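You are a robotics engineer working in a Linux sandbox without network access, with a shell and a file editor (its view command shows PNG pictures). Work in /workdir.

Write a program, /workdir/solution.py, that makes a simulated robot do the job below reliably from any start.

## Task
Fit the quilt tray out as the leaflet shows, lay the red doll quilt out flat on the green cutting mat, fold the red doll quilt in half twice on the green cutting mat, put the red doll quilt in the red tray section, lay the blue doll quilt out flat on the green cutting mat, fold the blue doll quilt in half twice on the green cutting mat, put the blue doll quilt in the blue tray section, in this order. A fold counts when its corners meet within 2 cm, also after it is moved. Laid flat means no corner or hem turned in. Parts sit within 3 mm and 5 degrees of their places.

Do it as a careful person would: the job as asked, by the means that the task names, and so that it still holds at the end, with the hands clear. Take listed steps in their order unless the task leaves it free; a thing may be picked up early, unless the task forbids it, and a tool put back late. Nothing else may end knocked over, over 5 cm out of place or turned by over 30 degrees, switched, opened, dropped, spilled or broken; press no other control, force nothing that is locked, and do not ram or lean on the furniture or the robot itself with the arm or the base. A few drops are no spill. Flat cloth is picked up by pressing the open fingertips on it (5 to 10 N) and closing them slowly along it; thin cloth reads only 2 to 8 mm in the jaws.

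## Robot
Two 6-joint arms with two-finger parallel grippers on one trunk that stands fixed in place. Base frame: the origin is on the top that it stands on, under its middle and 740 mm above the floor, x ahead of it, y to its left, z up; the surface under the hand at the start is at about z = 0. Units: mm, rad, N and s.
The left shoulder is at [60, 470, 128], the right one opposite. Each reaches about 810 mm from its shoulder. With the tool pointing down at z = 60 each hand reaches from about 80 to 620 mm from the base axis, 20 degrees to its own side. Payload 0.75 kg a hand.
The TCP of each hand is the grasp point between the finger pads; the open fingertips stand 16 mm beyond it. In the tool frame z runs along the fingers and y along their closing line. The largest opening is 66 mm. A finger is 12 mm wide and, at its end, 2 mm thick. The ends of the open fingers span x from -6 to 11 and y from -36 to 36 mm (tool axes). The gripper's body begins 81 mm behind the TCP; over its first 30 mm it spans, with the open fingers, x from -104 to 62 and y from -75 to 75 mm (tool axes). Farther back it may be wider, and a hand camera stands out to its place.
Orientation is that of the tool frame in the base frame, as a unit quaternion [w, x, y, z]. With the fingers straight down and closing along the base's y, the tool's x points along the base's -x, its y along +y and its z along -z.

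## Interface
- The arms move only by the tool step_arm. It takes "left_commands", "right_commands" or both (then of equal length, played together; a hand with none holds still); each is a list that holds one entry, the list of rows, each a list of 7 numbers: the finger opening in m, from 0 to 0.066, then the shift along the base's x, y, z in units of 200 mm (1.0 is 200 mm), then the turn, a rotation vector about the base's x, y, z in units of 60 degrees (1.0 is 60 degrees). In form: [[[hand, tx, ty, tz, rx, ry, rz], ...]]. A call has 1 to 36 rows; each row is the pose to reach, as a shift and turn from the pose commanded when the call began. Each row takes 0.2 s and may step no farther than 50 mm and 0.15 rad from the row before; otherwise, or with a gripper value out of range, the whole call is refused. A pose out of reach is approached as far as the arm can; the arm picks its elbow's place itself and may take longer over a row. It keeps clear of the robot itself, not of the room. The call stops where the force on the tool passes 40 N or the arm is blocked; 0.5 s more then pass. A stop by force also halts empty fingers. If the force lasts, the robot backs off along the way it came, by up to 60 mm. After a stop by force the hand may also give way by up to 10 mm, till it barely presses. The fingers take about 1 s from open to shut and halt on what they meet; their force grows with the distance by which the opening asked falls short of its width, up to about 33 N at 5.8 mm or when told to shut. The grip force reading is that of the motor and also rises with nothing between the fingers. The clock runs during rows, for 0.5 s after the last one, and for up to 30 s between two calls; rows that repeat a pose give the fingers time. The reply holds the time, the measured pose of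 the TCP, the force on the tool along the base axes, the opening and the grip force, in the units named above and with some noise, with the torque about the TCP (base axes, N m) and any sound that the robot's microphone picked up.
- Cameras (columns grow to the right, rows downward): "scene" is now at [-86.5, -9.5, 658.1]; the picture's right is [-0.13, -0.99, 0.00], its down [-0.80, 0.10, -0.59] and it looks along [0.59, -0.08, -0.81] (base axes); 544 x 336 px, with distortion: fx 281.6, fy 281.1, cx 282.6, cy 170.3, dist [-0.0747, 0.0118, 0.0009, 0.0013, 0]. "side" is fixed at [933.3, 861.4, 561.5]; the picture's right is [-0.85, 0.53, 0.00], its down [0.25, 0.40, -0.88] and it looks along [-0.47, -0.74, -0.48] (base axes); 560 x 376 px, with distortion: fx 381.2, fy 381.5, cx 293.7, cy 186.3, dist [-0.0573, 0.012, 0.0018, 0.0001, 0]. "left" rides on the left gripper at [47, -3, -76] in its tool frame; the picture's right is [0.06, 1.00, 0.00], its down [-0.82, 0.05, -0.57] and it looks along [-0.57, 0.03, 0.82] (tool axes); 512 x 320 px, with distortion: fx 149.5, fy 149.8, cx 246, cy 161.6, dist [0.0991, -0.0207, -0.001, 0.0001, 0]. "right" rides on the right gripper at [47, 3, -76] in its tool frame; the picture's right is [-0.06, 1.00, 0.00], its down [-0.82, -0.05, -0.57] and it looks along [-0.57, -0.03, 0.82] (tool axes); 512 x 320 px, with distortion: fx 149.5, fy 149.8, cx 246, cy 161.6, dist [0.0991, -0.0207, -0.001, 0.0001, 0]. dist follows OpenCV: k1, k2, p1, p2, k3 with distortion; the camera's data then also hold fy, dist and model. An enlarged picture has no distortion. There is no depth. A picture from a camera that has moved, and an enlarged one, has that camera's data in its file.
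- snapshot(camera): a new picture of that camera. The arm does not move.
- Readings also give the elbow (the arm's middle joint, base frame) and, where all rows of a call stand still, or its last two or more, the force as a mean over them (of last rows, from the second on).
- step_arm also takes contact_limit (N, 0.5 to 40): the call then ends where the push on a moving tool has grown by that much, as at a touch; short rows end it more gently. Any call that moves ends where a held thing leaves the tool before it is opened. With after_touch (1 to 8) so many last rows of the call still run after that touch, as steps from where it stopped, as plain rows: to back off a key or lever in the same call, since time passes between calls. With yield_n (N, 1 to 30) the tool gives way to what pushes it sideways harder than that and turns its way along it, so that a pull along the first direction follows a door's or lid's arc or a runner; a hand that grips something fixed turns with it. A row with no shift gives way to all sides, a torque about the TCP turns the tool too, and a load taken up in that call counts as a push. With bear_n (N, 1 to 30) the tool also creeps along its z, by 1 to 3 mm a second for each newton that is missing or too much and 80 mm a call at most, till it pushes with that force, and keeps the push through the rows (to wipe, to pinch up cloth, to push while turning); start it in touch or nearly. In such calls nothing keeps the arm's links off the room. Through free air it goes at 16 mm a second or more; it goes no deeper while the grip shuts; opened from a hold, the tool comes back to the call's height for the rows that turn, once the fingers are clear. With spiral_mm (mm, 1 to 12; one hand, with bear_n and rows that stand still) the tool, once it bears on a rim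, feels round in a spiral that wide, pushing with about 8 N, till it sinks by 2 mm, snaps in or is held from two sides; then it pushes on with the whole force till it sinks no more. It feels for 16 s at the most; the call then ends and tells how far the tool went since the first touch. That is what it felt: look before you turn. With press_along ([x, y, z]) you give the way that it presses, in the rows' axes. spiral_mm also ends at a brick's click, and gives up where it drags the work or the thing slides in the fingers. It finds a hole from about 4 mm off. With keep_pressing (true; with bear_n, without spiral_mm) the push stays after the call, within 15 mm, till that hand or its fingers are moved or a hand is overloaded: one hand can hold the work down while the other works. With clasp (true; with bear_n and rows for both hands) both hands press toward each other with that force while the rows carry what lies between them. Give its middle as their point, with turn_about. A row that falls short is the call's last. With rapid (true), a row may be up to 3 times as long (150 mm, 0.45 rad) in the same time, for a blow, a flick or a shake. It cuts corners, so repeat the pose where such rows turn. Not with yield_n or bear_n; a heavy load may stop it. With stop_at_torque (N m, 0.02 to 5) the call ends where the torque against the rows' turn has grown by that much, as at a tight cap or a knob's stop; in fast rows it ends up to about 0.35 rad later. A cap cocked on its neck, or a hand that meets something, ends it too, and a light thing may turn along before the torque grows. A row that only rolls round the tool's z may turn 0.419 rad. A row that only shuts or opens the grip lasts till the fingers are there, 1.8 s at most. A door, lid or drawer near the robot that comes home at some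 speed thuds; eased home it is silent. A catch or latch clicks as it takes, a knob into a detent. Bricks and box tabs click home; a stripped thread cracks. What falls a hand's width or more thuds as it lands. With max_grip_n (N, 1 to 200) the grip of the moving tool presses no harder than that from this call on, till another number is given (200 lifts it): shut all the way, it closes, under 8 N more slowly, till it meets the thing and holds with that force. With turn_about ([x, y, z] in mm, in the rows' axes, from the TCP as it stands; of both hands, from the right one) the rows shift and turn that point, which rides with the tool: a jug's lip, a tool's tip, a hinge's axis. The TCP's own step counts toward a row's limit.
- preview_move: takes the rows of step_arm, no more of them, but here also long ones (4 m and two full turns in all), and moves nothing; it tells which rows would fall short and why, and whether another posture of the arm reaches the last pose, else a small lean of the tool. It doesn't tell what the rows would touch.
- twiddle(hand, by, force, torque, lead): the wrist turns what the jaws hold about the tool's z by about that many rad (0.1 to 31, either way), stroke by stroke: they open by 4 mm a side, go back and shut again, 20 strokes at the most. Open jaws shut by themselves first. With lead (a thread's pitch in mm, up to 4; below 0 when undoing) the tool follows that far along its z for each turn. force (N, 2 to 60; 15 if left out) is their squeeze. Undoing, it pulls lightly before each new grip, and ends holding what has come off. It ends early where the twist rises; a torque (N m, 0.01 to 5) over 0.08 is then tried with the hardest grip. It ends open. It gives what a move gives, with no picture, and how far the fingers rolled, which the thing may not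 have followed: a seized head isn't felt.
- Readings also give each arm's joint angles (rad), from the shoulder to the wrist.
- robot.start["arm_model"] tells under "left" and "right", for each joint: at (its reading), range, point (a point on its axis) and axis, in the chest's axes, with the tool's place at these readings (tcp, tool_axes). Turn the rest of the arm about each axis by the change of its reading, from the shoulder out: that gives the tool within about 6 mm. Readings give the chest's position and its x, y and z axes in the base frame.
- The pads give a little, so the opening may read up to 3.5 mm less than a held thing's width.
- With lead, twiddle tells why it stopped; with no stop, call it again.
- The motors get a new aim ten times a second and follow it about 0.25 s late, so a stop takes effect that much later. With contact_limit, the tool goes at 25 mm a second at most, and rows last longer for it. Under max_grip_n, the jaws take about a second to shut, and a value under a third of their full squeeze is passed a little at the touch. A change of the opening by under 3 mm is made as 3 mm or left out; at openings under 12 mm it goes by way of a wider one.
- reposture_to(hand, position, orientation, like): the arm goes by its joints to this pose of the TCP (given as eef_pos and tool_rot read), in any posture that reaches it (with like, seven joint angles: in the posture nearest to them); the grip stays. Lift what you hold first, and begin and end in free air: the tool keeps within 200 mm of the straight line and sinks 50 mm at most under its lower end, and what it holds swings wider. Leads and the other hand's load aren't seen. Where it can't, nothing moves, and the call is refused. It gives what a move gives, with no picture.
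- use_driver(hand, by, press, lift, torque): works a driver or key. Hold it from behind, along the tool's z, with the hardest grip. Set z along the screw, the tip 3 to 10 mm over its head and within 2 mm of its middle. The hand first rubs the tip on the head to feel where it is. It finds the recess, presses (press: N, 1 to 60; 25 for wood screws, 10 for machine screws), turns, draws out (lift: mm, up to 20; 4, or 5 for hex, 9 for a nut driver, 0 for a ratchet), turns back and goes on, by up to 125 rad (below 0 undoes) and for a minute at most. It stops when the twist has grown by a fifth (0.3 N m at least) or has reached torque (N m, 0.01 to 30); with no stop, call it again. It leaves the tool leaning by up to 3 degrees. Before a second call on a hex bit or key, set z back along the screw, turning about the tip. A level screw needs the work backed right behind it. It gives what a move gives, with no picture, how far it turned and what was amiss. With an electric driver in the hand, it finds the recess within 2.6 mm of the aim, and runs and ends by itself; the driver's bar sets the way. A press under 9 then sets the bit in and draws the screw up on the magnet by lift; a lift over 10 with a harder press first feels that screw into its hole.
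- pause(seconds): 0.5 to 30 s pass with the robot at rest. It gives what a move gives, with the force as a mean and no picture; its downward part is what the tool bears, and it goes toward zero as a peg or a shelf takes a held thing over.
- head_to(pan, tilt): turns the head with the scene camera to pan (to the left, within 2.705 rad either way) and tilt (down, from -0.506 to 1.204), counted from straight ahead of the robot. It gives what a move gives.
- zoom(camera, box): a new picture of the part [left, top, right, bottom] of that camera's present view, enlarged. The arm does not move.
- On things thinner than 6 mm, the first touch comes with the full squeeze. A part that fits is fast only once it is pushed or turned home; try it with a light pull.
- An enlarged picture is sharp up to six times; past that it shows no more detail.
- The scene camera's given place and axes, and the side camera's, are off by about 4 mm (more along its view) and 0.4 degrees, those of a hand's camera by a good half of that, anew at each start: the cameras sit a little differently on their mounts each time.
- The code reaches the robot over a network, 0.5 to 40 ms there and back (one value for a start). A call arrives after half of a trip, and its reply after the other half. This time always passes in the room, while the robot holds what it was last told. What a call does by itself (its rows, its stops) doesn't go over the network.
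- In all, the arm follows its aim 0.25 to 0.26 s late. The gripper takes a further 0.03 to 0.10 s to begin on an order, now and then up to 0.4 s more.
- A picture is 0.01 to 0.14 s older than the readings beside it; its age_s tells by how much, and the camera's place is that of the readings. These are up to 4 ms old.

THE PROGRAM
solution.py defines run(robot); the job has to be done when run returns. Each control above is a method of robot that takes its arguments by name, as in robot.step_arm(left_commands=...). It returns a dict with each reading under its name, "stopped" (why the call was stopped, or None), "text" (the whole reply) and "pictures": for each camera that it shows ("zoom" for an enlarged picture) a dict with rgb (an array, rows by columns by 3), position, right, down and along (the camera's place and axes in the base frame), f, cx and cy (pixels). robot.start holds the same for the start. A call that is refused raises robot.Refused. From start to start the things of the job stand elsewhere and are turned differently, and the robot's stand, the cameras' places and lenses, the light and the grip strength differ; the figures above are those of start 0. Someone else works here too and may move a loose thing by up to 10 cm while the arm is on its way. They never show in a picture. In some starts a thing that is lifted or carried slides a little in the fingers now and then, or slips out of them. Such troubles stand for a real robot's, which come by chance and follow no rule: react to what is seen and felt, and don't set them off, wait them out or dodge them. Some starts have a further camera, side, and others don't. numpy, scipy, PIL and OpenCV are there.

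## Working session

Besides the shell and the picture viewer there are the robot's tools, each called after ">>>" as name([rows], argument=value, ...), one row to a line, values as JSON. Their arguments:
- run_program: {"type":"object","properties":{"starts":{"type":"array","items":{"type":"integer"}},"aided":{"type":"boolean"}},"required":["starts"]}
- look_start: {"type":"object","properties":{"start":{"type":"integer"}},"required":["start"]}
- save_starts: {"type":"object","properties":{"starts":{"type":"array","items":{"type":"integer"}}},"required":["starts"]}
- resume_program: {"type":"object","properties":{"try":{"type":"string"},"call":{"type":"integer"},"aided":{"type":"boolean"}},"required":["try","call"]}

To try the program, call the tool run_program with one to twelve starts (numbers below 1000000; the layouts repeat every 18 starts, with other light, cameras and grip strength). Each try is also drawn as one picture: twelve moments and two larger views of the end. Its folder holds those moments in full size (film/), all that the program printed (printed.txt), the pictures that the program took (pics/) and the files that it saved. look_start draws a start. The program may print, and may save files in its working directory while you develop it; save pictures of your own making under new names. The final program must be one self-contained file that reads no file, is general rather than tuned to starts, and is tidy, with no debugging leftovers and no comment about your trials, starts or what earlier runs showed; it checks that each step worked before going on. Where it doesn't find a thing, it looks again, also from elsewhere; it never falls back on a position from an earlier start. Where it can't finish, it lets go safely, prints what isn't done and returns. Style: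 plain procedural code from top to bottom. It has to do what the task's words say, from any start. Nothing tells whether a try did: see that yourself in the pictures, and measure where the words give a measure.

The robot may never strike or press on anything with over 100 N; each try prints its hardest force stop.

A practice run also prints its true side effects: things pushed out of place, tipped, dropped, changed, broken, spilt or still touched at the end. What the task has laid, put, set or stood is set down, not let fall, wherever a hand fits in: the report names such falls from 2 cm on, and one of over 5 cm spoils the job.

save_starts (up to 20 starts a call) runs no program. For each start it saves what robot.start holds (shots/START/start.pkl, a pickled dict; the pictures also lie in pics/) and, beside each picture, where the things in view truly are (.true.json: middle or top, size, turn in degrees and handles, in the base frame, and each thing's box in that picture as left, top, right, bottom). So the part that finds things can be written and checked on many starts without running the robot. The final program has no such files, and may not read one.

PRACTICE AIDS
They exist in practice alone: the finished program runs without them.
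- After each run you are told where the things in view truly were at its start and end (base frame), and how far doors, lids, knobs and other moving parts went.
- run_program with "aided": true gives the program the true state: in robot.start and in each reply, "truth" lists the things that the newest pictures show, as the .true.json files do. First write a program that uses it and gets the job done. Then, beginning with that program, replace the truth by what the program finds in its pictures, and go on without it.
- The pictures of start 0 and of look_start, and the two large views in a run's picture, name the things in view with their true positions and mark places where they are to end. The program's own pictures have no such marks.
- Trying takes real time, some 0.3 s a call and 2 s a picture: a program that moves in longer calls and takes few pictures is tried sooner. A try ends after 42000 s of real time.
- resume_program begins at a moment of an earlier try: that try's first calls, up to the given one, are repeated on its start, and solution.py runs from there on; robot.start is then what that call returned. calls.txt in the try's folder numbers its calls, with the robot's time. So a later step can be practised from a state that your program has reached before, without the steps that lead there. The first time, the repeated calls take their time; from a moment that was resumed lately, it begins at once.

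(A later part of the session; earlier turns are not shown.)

View /workdir/tmp/m.png

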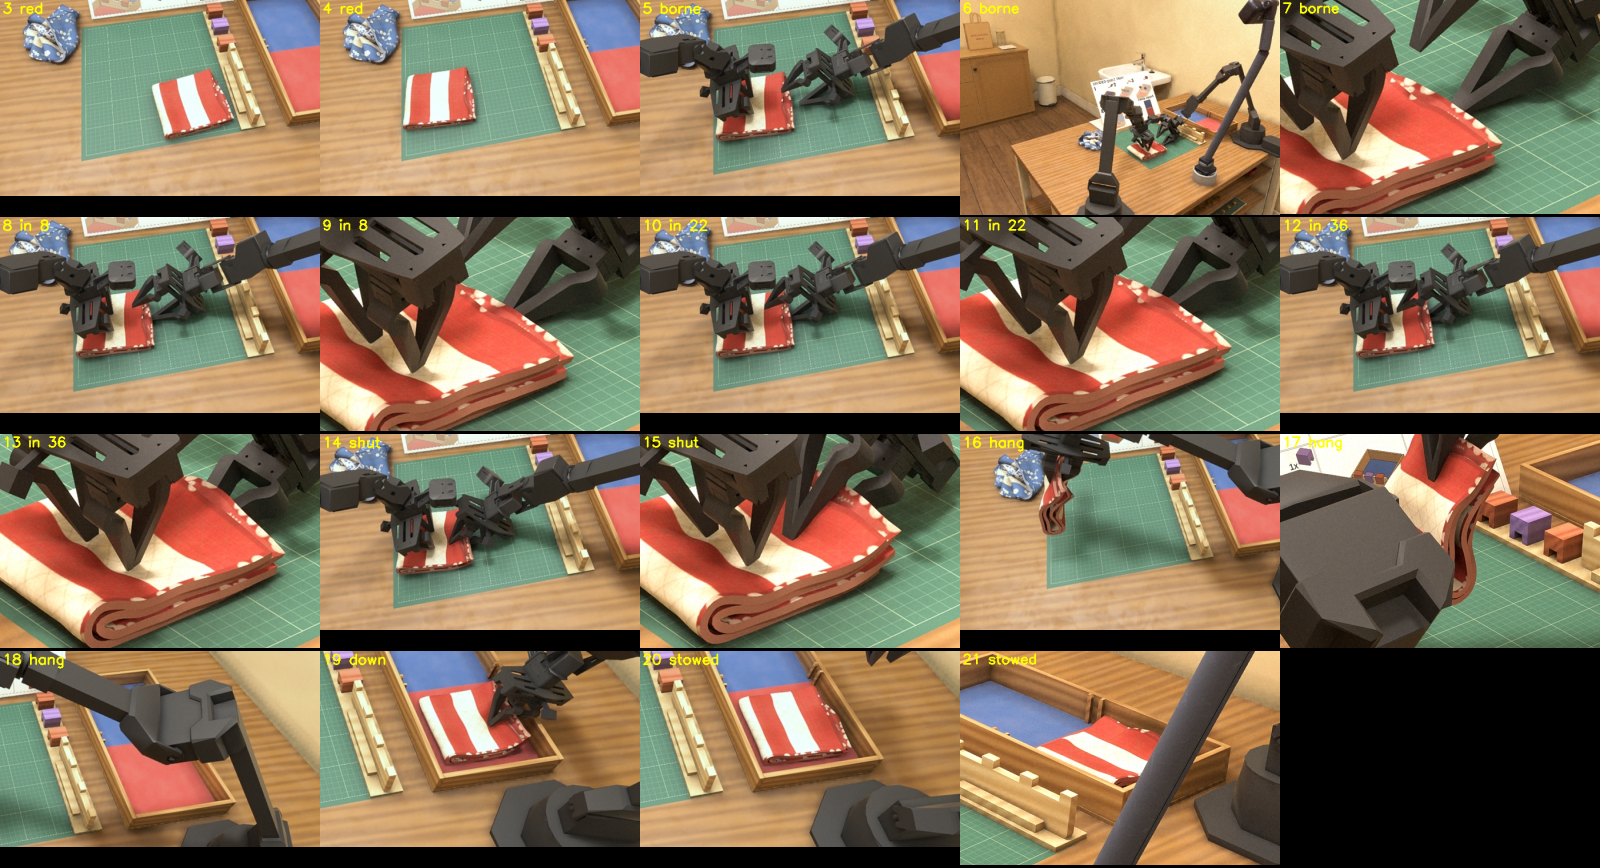

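```bash
cd /workdir; ls; wc -l src/*
```

```text
an1.py
an2.py
an3.py
build.sh
cam.py
cols.py
cols2.py
dims.py
exp
fric.py
fric2.py
fric3.py
kin.py
lag.py
lib.py
maps.py
matfit.py
mk.sh
mkresume.py
mont.py
pics
runs
shots
show.py
shows.py
solution.py
src
start0
summ.py
tfit.py
tfit2.py
tips.py
tmp
var.sh
   78 src/00_head.py
  208 src/10_arm.py
  269 src/20_camera.py
  209 src/30_shapes.py
  306 src/40_fit.py
  128 src/50_see_cloth.py
  252 src/60_flatten.py
  115 src/70_fold.py
   29 src/90_main.py
 1594 total
```

```bash
cd /workdir; cat src/00_head.py src/10_arm.py
```

```text
"""Fits out the quilt tray, then flattens, folds and stows the two doll quilts.

Lengths are in mm and angles in rad. A hand's pose is the six numbers
(x, y, z of the fingertips, yaw, lean toward x, lean toward y). At yaw 0 the
fingers close along y and the hand's camera looks ahead, along x.
"""
import re

import cv2
import numpy as np
from scipy import ndimage
from scipy.spatial.transform import Rotation

HANDS = ("left", "right")
SIDE = {"left": 1.0, "right": -1.0}
SHOULDER = {hand: np.array([60.0, 470.0 * SIDE[hand], 128.0]) for hand in HANDS}
PARK = {hand: np.array([250.0, 490.0 * SIDE[hand], 200.0, 0, 0, 0]) for hand in HANDS}
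UPPER_ARM, FOREARM, WRIST_TO_TIP, TCP_TO_TIP = 306.0, 300.0, 216.0, 16.0
WRIST_REACH, FULL_REACH = 572.0, 590.0
JOINT_PLAY = np.array([3.0, 10.0, 10.0, 3.0, 4.0, 3.0]) / 1000
RUN_UP = np.array([18.0, 45.0, 40.0, 28.0, 28.0, 28.0]) / 1000
FINGERS_DOWN = np.diag([-1.0, 1.0, -1.0])
UP = np.array([0.0, 0.0, 1.0])
WIDE_OPEN, THINNEST, FINGER_MIDDLE = 66.0, 0.8, 4.0

MAT_HALF, MAT_GRID = 190.0, 60.0
FLOOR, HOLDER_TOP, NOTCH, GROOVE = 6.0, 8.0, 44.0, 12.0
# Tones against the mat's, and their spread.
COLOURS = {"cedar": ((0.5, 0.78, -0.12), (0.13, 0.3, 0.3)), "lavender": ((0.83, 0, -0.08), (0.2, 0.2, 0.4)),
           "pale": ((0.2, 0.3, 0.25), (0.18, 0.3, 0.25)), "red": ((1.0, 0.95, -0.52), (0.2, 0.25, 0.5)),
           "blue": ((0.53, -0.39, -0.3), (0.15, 0.2, 0.5))}

state = {}


class Unfinished(Exception):
    """A step could not be completed."""


# ---------------------------------------------------------------- geometry

def unit(vector):
    return vector / max(np.linalg.norm(vector), 1e-9)


def heading(angle):
    return np.array([np.cos(angle), np.sin(angle)])


def bearing(vector):
    return np.arctan2(vector[1], vector[0])


def wrap(angle, period=2 * np.pi):
    return (angle + period / 2) % period - period / 2


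def spin(rotation_vector):
    return Rotation.from_rotvec(rotation_vector).as_matrix()


def spin_between(before, after):
    return Rotation.from_matrix(after @ before.T).as_rotvec()


def turned(points, angle):
    """Plane points turned about the origin."""
    return np.asarray(points) @ spin(angle * UP)[:2, :2].T


def at_height(points, z):
    points = np.asarray(points, float)[..., :2]
    return np.concatenate([points, np.broadcast_to(z, points.shape[:-1])[..., None]], -1)


def raised(pose, by):
    return pose + np.array([0, 0, by, 0, 0, 0])


# ---------------------------------------------------------------- arms

def call(name, **arguments):
    reply = getattr(state["robot"], name)(**arguments)
    state["readings"].update(reply)
    return reply


def tool_axes(pose):
    return spin([pose[5], -pose[4], 0]) @ spin(pose[3] * UP) @ FINGERS_DOWN


def outward(hand, point):
    """The bearing of a point as seen from the hand's shoulder."""
    return bearing(point[:2] - SHOULDER[hand][:2])


def pose_of(hand, tip, axes):
    lean = unit(axes[:2, 2]) * np.arccos(np.clip(-axes[2, 2], -1, 1))
    upright = spin([-lean[1], lean[0], 0]) @ axes @ FINGERS_DOWN
    middle = outward(hand, tip)
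    return np.r_[tip, middle + wrap(bearing(upright[:, 0]) - middle), lean]


def wrist_distance(hand, pose):
    return np.linalg.norm(pose[:3] - WRIST_TO_TIP * tool_axes(pose)[:, 2] - SHOULDER[hand])


def reaching(hand, point, yaw, least_lean=0.0, level=False, reach=WRIST_REACH):
    """The pose at a point that leans outward no more than the reach needs.

    With level, it leans only so that both fingertips stay equally high.
    """
    away = heading(outward(hand, point))
    if level:
        away = heading(yaw) * np.sign(heading(yaw) @ away)
    for lean in np.arange(least_lean, 1.45, 0.02):
        pose = np.r_[point, yaw, away * lean]
        if wrist_distance(hand, pose) < reach:
            break
    return pose


def jacobian(hand, tip, axes):
    """How the fingertips shift and turn with each of the six joints."""
    shoulder = SHOULDER[hand]
    wrist = tip - WRIST_TO_TIP * axes[:, 2]
    line = unit(wrist - shoulder)
    length = np.clip(np.linalg.norm(wrist - shoulder), 100, 600)
    across = unit(np.cross(UP, line))
    part = (length ** 2 + UPPER_ARM ** 2 - FOREARM ** 2) / (2 * length)
    elbow = shoulder + line * part + np.cross(line, across) * np.sqrt(UPPER_ARM ** 2 - part ** 2)
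    fore = unit(wrist - elbow)
    joints = np.array([UP, across, across, fore, unit(np.cross(fore, axes[:, 2])), axes[:, 2]])
    pivots = np.array([shoulder, shoulder, elbow, wrist, wrist, tip])
    return np.vstack([np.cross(joints, tip - pivots).T, joints.T])


def error_terms(hand, tip, axes):
    """The pose error per unit of each joint, tool and base offset."""
    none, eye = np.zeros((3, 3)), np.eye(3)
    lever = np.cross(eye, tip - SHOULDER[hand]).T
    return np.hstack([0.03 * jacobian(hand, tip, axes),
                      np.block([[3 * axes, none], [none, 0.005 * axes]]),
                      np.block([[6 * eye, 0.012 * lever], [none, 0.012 * eye]])])


def pose_error(hand, tip, axes):
    return error_terms(hand, tip, axes) @ state["offsets"][hand] + np.r_[axes @ state["fingers"][hand], 0, 0, 0]


def read_tool(hand):
    """The fingertips' place and the tool's axes as the motors read them."""
    w, x, y, z = state["readings"][hand + "_tool_rot"]
    axes = Rotation.from_quat([x, y, z, w]).as_matrix()
    return np.array(state["readings"][hand + "_eef_pos"]) + TCP_TO_TIP * axes[:, 2], axes


def true_tool(hand):
    tip, axes = read_tool(hand)
    error = pose_error(hand, tip, axes)
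    return tip + error[:3], spin(error[3:]) @ axes


def where(hand):
    return pose_of(hand, *true_tool(hand))


def as_read(hand, pose):
    """What the motors will read when the hand truly is at a pose."""
    tip, axes = pose[:3], tool_axes(pose)
    for _ in range(2):
        error = pose_error(hand, tip, axes)
        tip, axes = pose[:3] - error[:3], spin(-error[3:]) @ tool_axes(pose)
    return tip, axes


def gap(hand):
    return state["readings"][hand + "_finger_gap"]


def joint_turns(joints, shift):
    weight = np.array([1, 1, 1, 200, 200, 200.0])
    return np.linalg.lstsq(joints * weight[:, None], shift * weight, rcond=1e-2)[0]


def rows_along(hand, poses, run_up=None):
    """The step_arm rows through poses, the first of which is the present one.

    A joint that changes direction is sent farther by its play. With run_up
    (a distance per pose), all joints come to the last pose the way they sink.
    """
    slack, sent, before = state["slack"][hand], [], None
    for index, pose in enumerate(poses):
        tip, axes = as_read(hand, pose)
        joints, back = jacobian(hand, tip, axes), 0.0
        if before and run_up:
            slack = np.where(joint_turns(joints, np.r_[-UP, 0, 0, 0]) < -3e-4, -1.0, 1.0)
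            back = run_up[index] * RUN_UP
        elif before:
            turns = joint_turns(joints, np.r_[tip - before[0], spin_between(before[1], axes)])
            slack = np.clip(slack + np.clip(turns / 4e-4, -1, 1), -1, 1)
        before = tip, axes
        extra = joints @ ((JOINT_PLAY - back) * slack)
        axes = spin(extra[3:]) @ axes
        sent.append((tip + extra[:3] - TCP_TO_TIP * axes[:, 2], axes))
    state["slack"][hand] = slack
    return [np.r_[state["opening"][hand] / 1000, (tcp - sent[0][0]) / 200,
                  spin_between(sent[0][1], axes) / (np.pi / 3)].tolist() for tcp, axes in sent[1:]]


def within_reach(hand, pose):
    """A pose, leaned farther outward if the arm is too short for it."""
    for _ in range(80):
        if wrist_distance(hand, pose) < FULL_REACH or np.hypot(*pose[4:]) > 1.55:
            break
        pose = pose + np.r_[0, 0, 0, 0, 0.02 * heading(outward(hand, pose))]
    return pose


def move(ways, step=34.0, rest=0, **options):
    """Moves hands together, each through its pose or poses; tells why it was stopped, if it was."""
    ways = {hand: np.vstack([where(hand), [within_reach(hand, pose) for pose in np.atleast_2d(way)]])
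            for hand, way in ways.items()}
    legs = np.array([np.diff(way, axis=0) for way in ways.values()])
    length = np.linalg.norm(legs[..., :3], axis=2) / step
    turn = (abs(legs[..., 3]) + np.linalg.norm(legs[..., 4:], axis=2)) / 0.11
    marks = np.r_[0, np.cumsum(np.maximum(length, turn).max(0) + 1e-6)]
    times = np.linspace(0, marks[-1], max(2, int(np.ceil(marks[-1]))) + 1)
    times = np.r_[times, [marks[-1]] * rest]
    poses = {hand: np.array([np.interp(times, marks, column) for column in way.T]).T
             for hand, way in ways.items()}
    for first in range(0, len(times) - 1, 36):
        commands = {hand + "_commands": [rows_along(hand, poses[hand][first:first + 37])] for hand in ways}
        stopped = call("step_arm", **commands, **options)["stopped"]
        if stopped and "left the tool" in stopped and all(gap(hand) > THINNEST for hand in ways):
            row = first + int(re.search(r"\d+", stopped).group())
            ahead = {hand: way[min(np.searchsorted(marks, times[row]), len(way) - 1):] for hand, way in ways.items()}
            return move(ahead, step, rest, **options)
        if stopped:
            return stopped
    return None


def miss(hand, goal):
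    """How far a hand is from a pose; height and turns count for less."""
    return np.linalg.norm((where(hand) - goal) * [1, 1, 0.3, 40, 40, 40])


def settle(goals, within=0.6, tries=3):
    """Brings hands in free air exactly to poses: they back off upward and creep in."""
    run_up = [0, 0.2, 0.6, 1, 1, 0.7, 0.45, 0.28, 0.16, 0.08, 0.03, 0]
    far = {hand: goal for hand, goal in goals.items() if miss(hand, goal) > 8}
    if far:
        move(far)
    for _ in range(tries):
        commands = {}
        for hand, goal in goals.items():
            poses = [*np.linspace(where(hand), goal, 4), *[goal] * 8]
            commands[hand + "_commands"] = [rows_along(hand, poses, run_up)]
        call("step_arm", **commands)
        goals = {hand: goal for hand, goal in goals.items() if miss(hand, goal) > within}
        if not goals:
            return


def hold_still(hands, rows=1, **options):
    commands = {hand + "_commands": [[[state["opening"][hand] / 1000] + [0.0] * 6] * rows] for hand in hands}
    return call("step_arm", **commands, **options)["stopped"]


def grip(hands, opening, **options):
    for hand in hands:
        state["opening"][hand] = opening
    return hold_still(hands, **options)


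def park(hands=HANDS):
    """Takes hands up and out to the sides, clear of the work and of the scene camera's view."""
    ways = {}
    for hand in hands:
        now = where(hand)
        if np.linalg.norm(now[:3] - PARK[hand][:3]) > 40:
            ways[hand] = [reaching(hand, at_height(now, max(now[2], 130)), now[3], np.hypot(*now[4:])), PARK[hand]]
    if ways:
        move(ways)
```

```bash
cd /workdir; cat src/70_fold.py src/90_main.py exp/f6.py
```

```text
# ---------------------------------------------------------------- folding

ARC = ((0.03, 0.09), (0.12, 0.22), (0.3, 0.35), (0.5, 0.39), (0.7, 0.33), (0.88, 0.19), (0.97, 0.08), (1, 0))
SKEW = 9.0


def fold_toward_robot(corners):
    """Lays the far hem on the near one with both hands; tells whether they kept hold of it."""
    near_right, far_right, far_left, near_left = corners
    inward, along = unit(near_right + near_left - far_right - far_left), unit(near_left - near_right)
    grasps = hem_grasps(far_left, far_right, inward)
    if len(pinch(grasps, BITE + 12)) == 2:
        starts = np.array([grasps[hand][0][:2] for hand in HANDS])
        ends = np.array([near_left - INSET * along, near_right + INSET * along]) - SKEW * along - (BITE + 3) * inward
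        length = np.linalg.norm(ends - starts, axis=1).mean()
        carry([facing(*(starts + share * (ends - starts)), 18 * share + height * length, 0.45 * share)
               for share, height in ARC], step=20, rest=1)
    kept = len(holding(HANDS)) == 2
    let_go(HANDS)
    return kept


def fold_to_the_right(corners):
    """Lays the left end of the once folded quilt on its right end; tells whether the hand kept hold of it."""
    near_right, far_right, far_left, near_left = corners
    inward = unit(near_right - near_left)
    start = near_left + 62 * unit(far_left - near_left) + 25 * inward
    end = near_right + 62 * unit(far_right - near_right) - 29 * inward
    yaw = bearing(inward) + np.pi / 2
    if pinch({"left": (np.r_[start, 0, yaw, 0, 0], inward)}, 40.0, rise=11.0, press=4.0):
        length, way = np.linalg.norm(end - start), []
        for angle in np.linspace(0.25, np.pi, 12):
            share = (1 - np.cos(angle)) / 2
            point = at_height(start + share * (end - start), 16 + 14 * share + 0.42 * length * np.sin(angle))
            way.append(np.r_[point, yaw, inward * 0.45 * max(0, 1 - share / 0.3)])
        move({"left": way}, step=20, rest=1)
    kept = bool(holding(["left"]))
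    grip(["left"], 34.0)
    move({"left": [where("left") + np.r_[15 * inward, z, 0, 0, 0] for z in (20, 70)]}, step=12)
    return kept


def folded_corners(colour, layers):
    """The corners of a neatly folded quilt's outline, or None."""
    outline = quilt_outline(colour, 8 + 4 * layers)
    if outline is None:
        return None
    corners = four_corners(outline)
    sides = side_lengths(corners)
    least, most = (SHORT_SIDE - 12, LONG_SIDE + 24) if layers == 2 else (125, 175)
    neat = 118 < min(sides[::2]) <= max(sides[::2]) < 165 and least < min(sides[1::2]) <= max(sides[1::2]) < most
    return corners if neat and roughness(outline, corners) < 16 else None


# ---------------------------------------------------------------- putting a quilt away

SECTION = {"red": -102.0, "blue": 102.0}
SCOOP = {"share": 0.5, "bite": 24.0, "opening": 48.0, "rise": 28.0, "press": 5.0}
# The way in over the tray's left wall: distance from the tray's middle line, height and lean.
WAY_IN = ((125, 240, 0.5), (112, 178, 0.5), (80, 150, 0.55), (46, 118, 0.6), (15, 82, 0.6), (-12, 50, 0.55),
          (-36, 30, 0.45), (-50, 22, 0.4))


def press_on(hand, pose, force):
    """Brings a hand down on cloth at a pose and presses."""
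    move({hand: [raised(where(hand), max(0, 100 - where(hand)[2])), raised(pose, 80), raised(pose, 25)]})
    move({hand: raised(pose, 5)}, step=12, rest=1)
    hold_still([hand], rows=7, bear_n=force, press_along=[0, 0, -1])


def shove(hand, start, end, yaw, turn, height):
    """Presses the open fingers on a folded quilt and slides it over the mat, turning it on the way."""
    state["opening"][hand] = WIDE_OPEN
    press_on(hand, reaching(hand, at_height(start, height), yaw, level=True), 5.0)
    way = [reaching(hand, at_height(start + share * (end - start), where(hand)[2]), yaw + share * turn, level=True)
           for share in np.linspace(0, 1, 7)[1:]]
    move({hand: way}, step=10, rest=1, bear_n=5.0, press_along=[0, 0, -1])
    move({hand: raised(where(hand), 50)}, step=15)


def shovelling(tip, yaw, opening, lean):
    """The pose whose lower fingertip is at a point, with the hand leaning along its closing line."""
    inward = heading(yaw + np.pi / 2)
    return np.r_[tip + opening / 2 * np.r_[inward * np.cos(lean), np.sin(lean)], yaw, inward * lean]


def section_view(colour):
    park()
    return zoom("scene", square_around(placed(state["tray"], [SECTION[colour], 0, 0]), 150, 25.0))


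def put_away(colour, corners):
    """Takes a folded quilt by its first crease, where the layers hang together, and draws it into its section."""
    near_right, far_right, far_left, near_left = corners
    inward = unit(near_right + near_left - far_right - far_left)
    tip = far_right + SCOOP["share"] * (far_left - far_right) + SCOOP["bite"] * inward
    grasp = np.r_[tip, 0, bearing(-inward) + np.pi / 2, 0, 0]
    if pinch({FITTER: (grasp, inward)}, SCOOP["opening"], SCOOP["rise"], SCOOP["press"]):
        move({FITTER: [grasp + np.r_[ahead * inward, z, 0, lean * inward]
                       for ahead, z, lean in ((0, 40, 0.55), (15, 100, 0.45), (40, 160, 0.45), (40, 240, 0.45))]}, step=20)
    middle = SECTION[colour] + (corners.mean(0) - tip) @ turned(inward, np.pi / 2)
    for _ in range(4):
        if not holding([FITTER]):
            let_go([FITTER], WIDE_OPEN)
            return False
        find_tray()
        tray = state["tray"]
        way = [np.r_[placed(tray, [middle, across, z]), yaw_of(tray), lean * tray[:2, 1]] for across, z, lean in WAY_IN]
        if miss(FITTER, way[0]) < 12:
            break
        move({FITTER: way[0]}, step=22, rest=3)
    move({FITTER: way[1:]}, step=14, rest=1)
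    let_go([FITTER], 30.0)
    return True


# ---------------------------------------------------------------- the job

def fold_and_stow(colour):
    for _ in range(4):
        if not fold_toward_robot(lay_flat(colour)):
            continue
        corners = folded_corners(colour, 2)
        if corners is None or not fold_to_the_right(corners):
            continue
        for _ in range(3):
            corners = folded_corners(colour, 4)
            if corners is None:
                break
            section_view(colour)
            if put_away(colour, corners):
                section_view(colour)
                return
    raise Unfinished(f"the {colour} quilt could not be folded and put away")


def do_job():
    calibrate()
    fit_out_tray()
    note_backdrop()
    state["tried"] = {"red": [], "blue": []}
    for colour in ("red", "blue"):
        fold_and_stow(colour)
def look(tag,at=None,half=70):
    peek('red',tag,None,220); side(square_around(where('right') if at is None else at,half,20))
def main():
    restore(); c=folded_corners('red',4); nr,fr,fl,nl=c
    y0=bearing(fr+fl-nr-nl); mid=c.mean(0)
    shove('left',mid,state['mat'][:2]+[-60,105],y0-np.pi/2,-y0,32)
    c=folded_corners('red',4); nr,fr,fl,nl=c
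    inward=unit(nl+fl-nr-fr); yaw=bearing(inward)-np.pi/2; edge=(nr+fr)/2
    state['opening']['left']=40.
    press_on('left',np.r_[edge+80*inward,32,yaw-np.pi/2,-0.35*inward],4.)
    state['opening']['right']=66.
    L=1.03
    press_on('right',shovelling(at_height(edge-14*inward,0),yaw,66,L),2.)
    look('borne'); dz=where('right')[2]-shovelling(at_height(edge,0),yaw,66,L)[2]; log('dz',dz)
    for d in (8,22,36):
        move({'right':shovelling(at_height(edge+d*inward,dz),yaw,66,L)},step=4,rest=1); look('in %d'%d)
    ws=np.r_[np.linspace(66,0,12),0]
    rows=rows_along('right',[shovelling(at_height(edge+36*inward,dz+(66-w)/11),yaw,w,0.85+(L-0.85)*w/66) for w in ws])
    call('step_arm',right_commands=[[[w/1000,*r[1:]] for w,r in zip(ws[1:],rows)]]); state['opening']['right']=0.; log('PINCH',gap('right'),fmt(where('right'))); look('shut')
    move({'left':raised(where('left'),60)},step=15); park(['left'])
    g=where('right')
    move({'right':[np.r_[g[:2]+a*inward,z,yaw,l*inward] for a,z,l in ((5,40,.8),(25,100,.55),(60,160,.4),(60,240,.4))]},step=20,rest=2)
    peek('red','hang',None,260); side(square_around(where('right'),110,where('right')[2]-60))
    find_tray(); tray=state['tray']
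    way=[np.r_[placed(tray,[-102,across+8,z]),yaw_of(tray),lean*tray[:2,1]] for across,z,lean in WAY_IN]
    move({'right':way[0]},step=22,rest=3); move({'right':way[1:]},step=14,rest=1)
    mid=placed(tray,[-102,0,0]); peek('red','down',mid,170)
    let_go(['right'],30.); park(); peek('red','stowed',mid,170); side(square_around(mid,140,30))
run=guarded(main)
```

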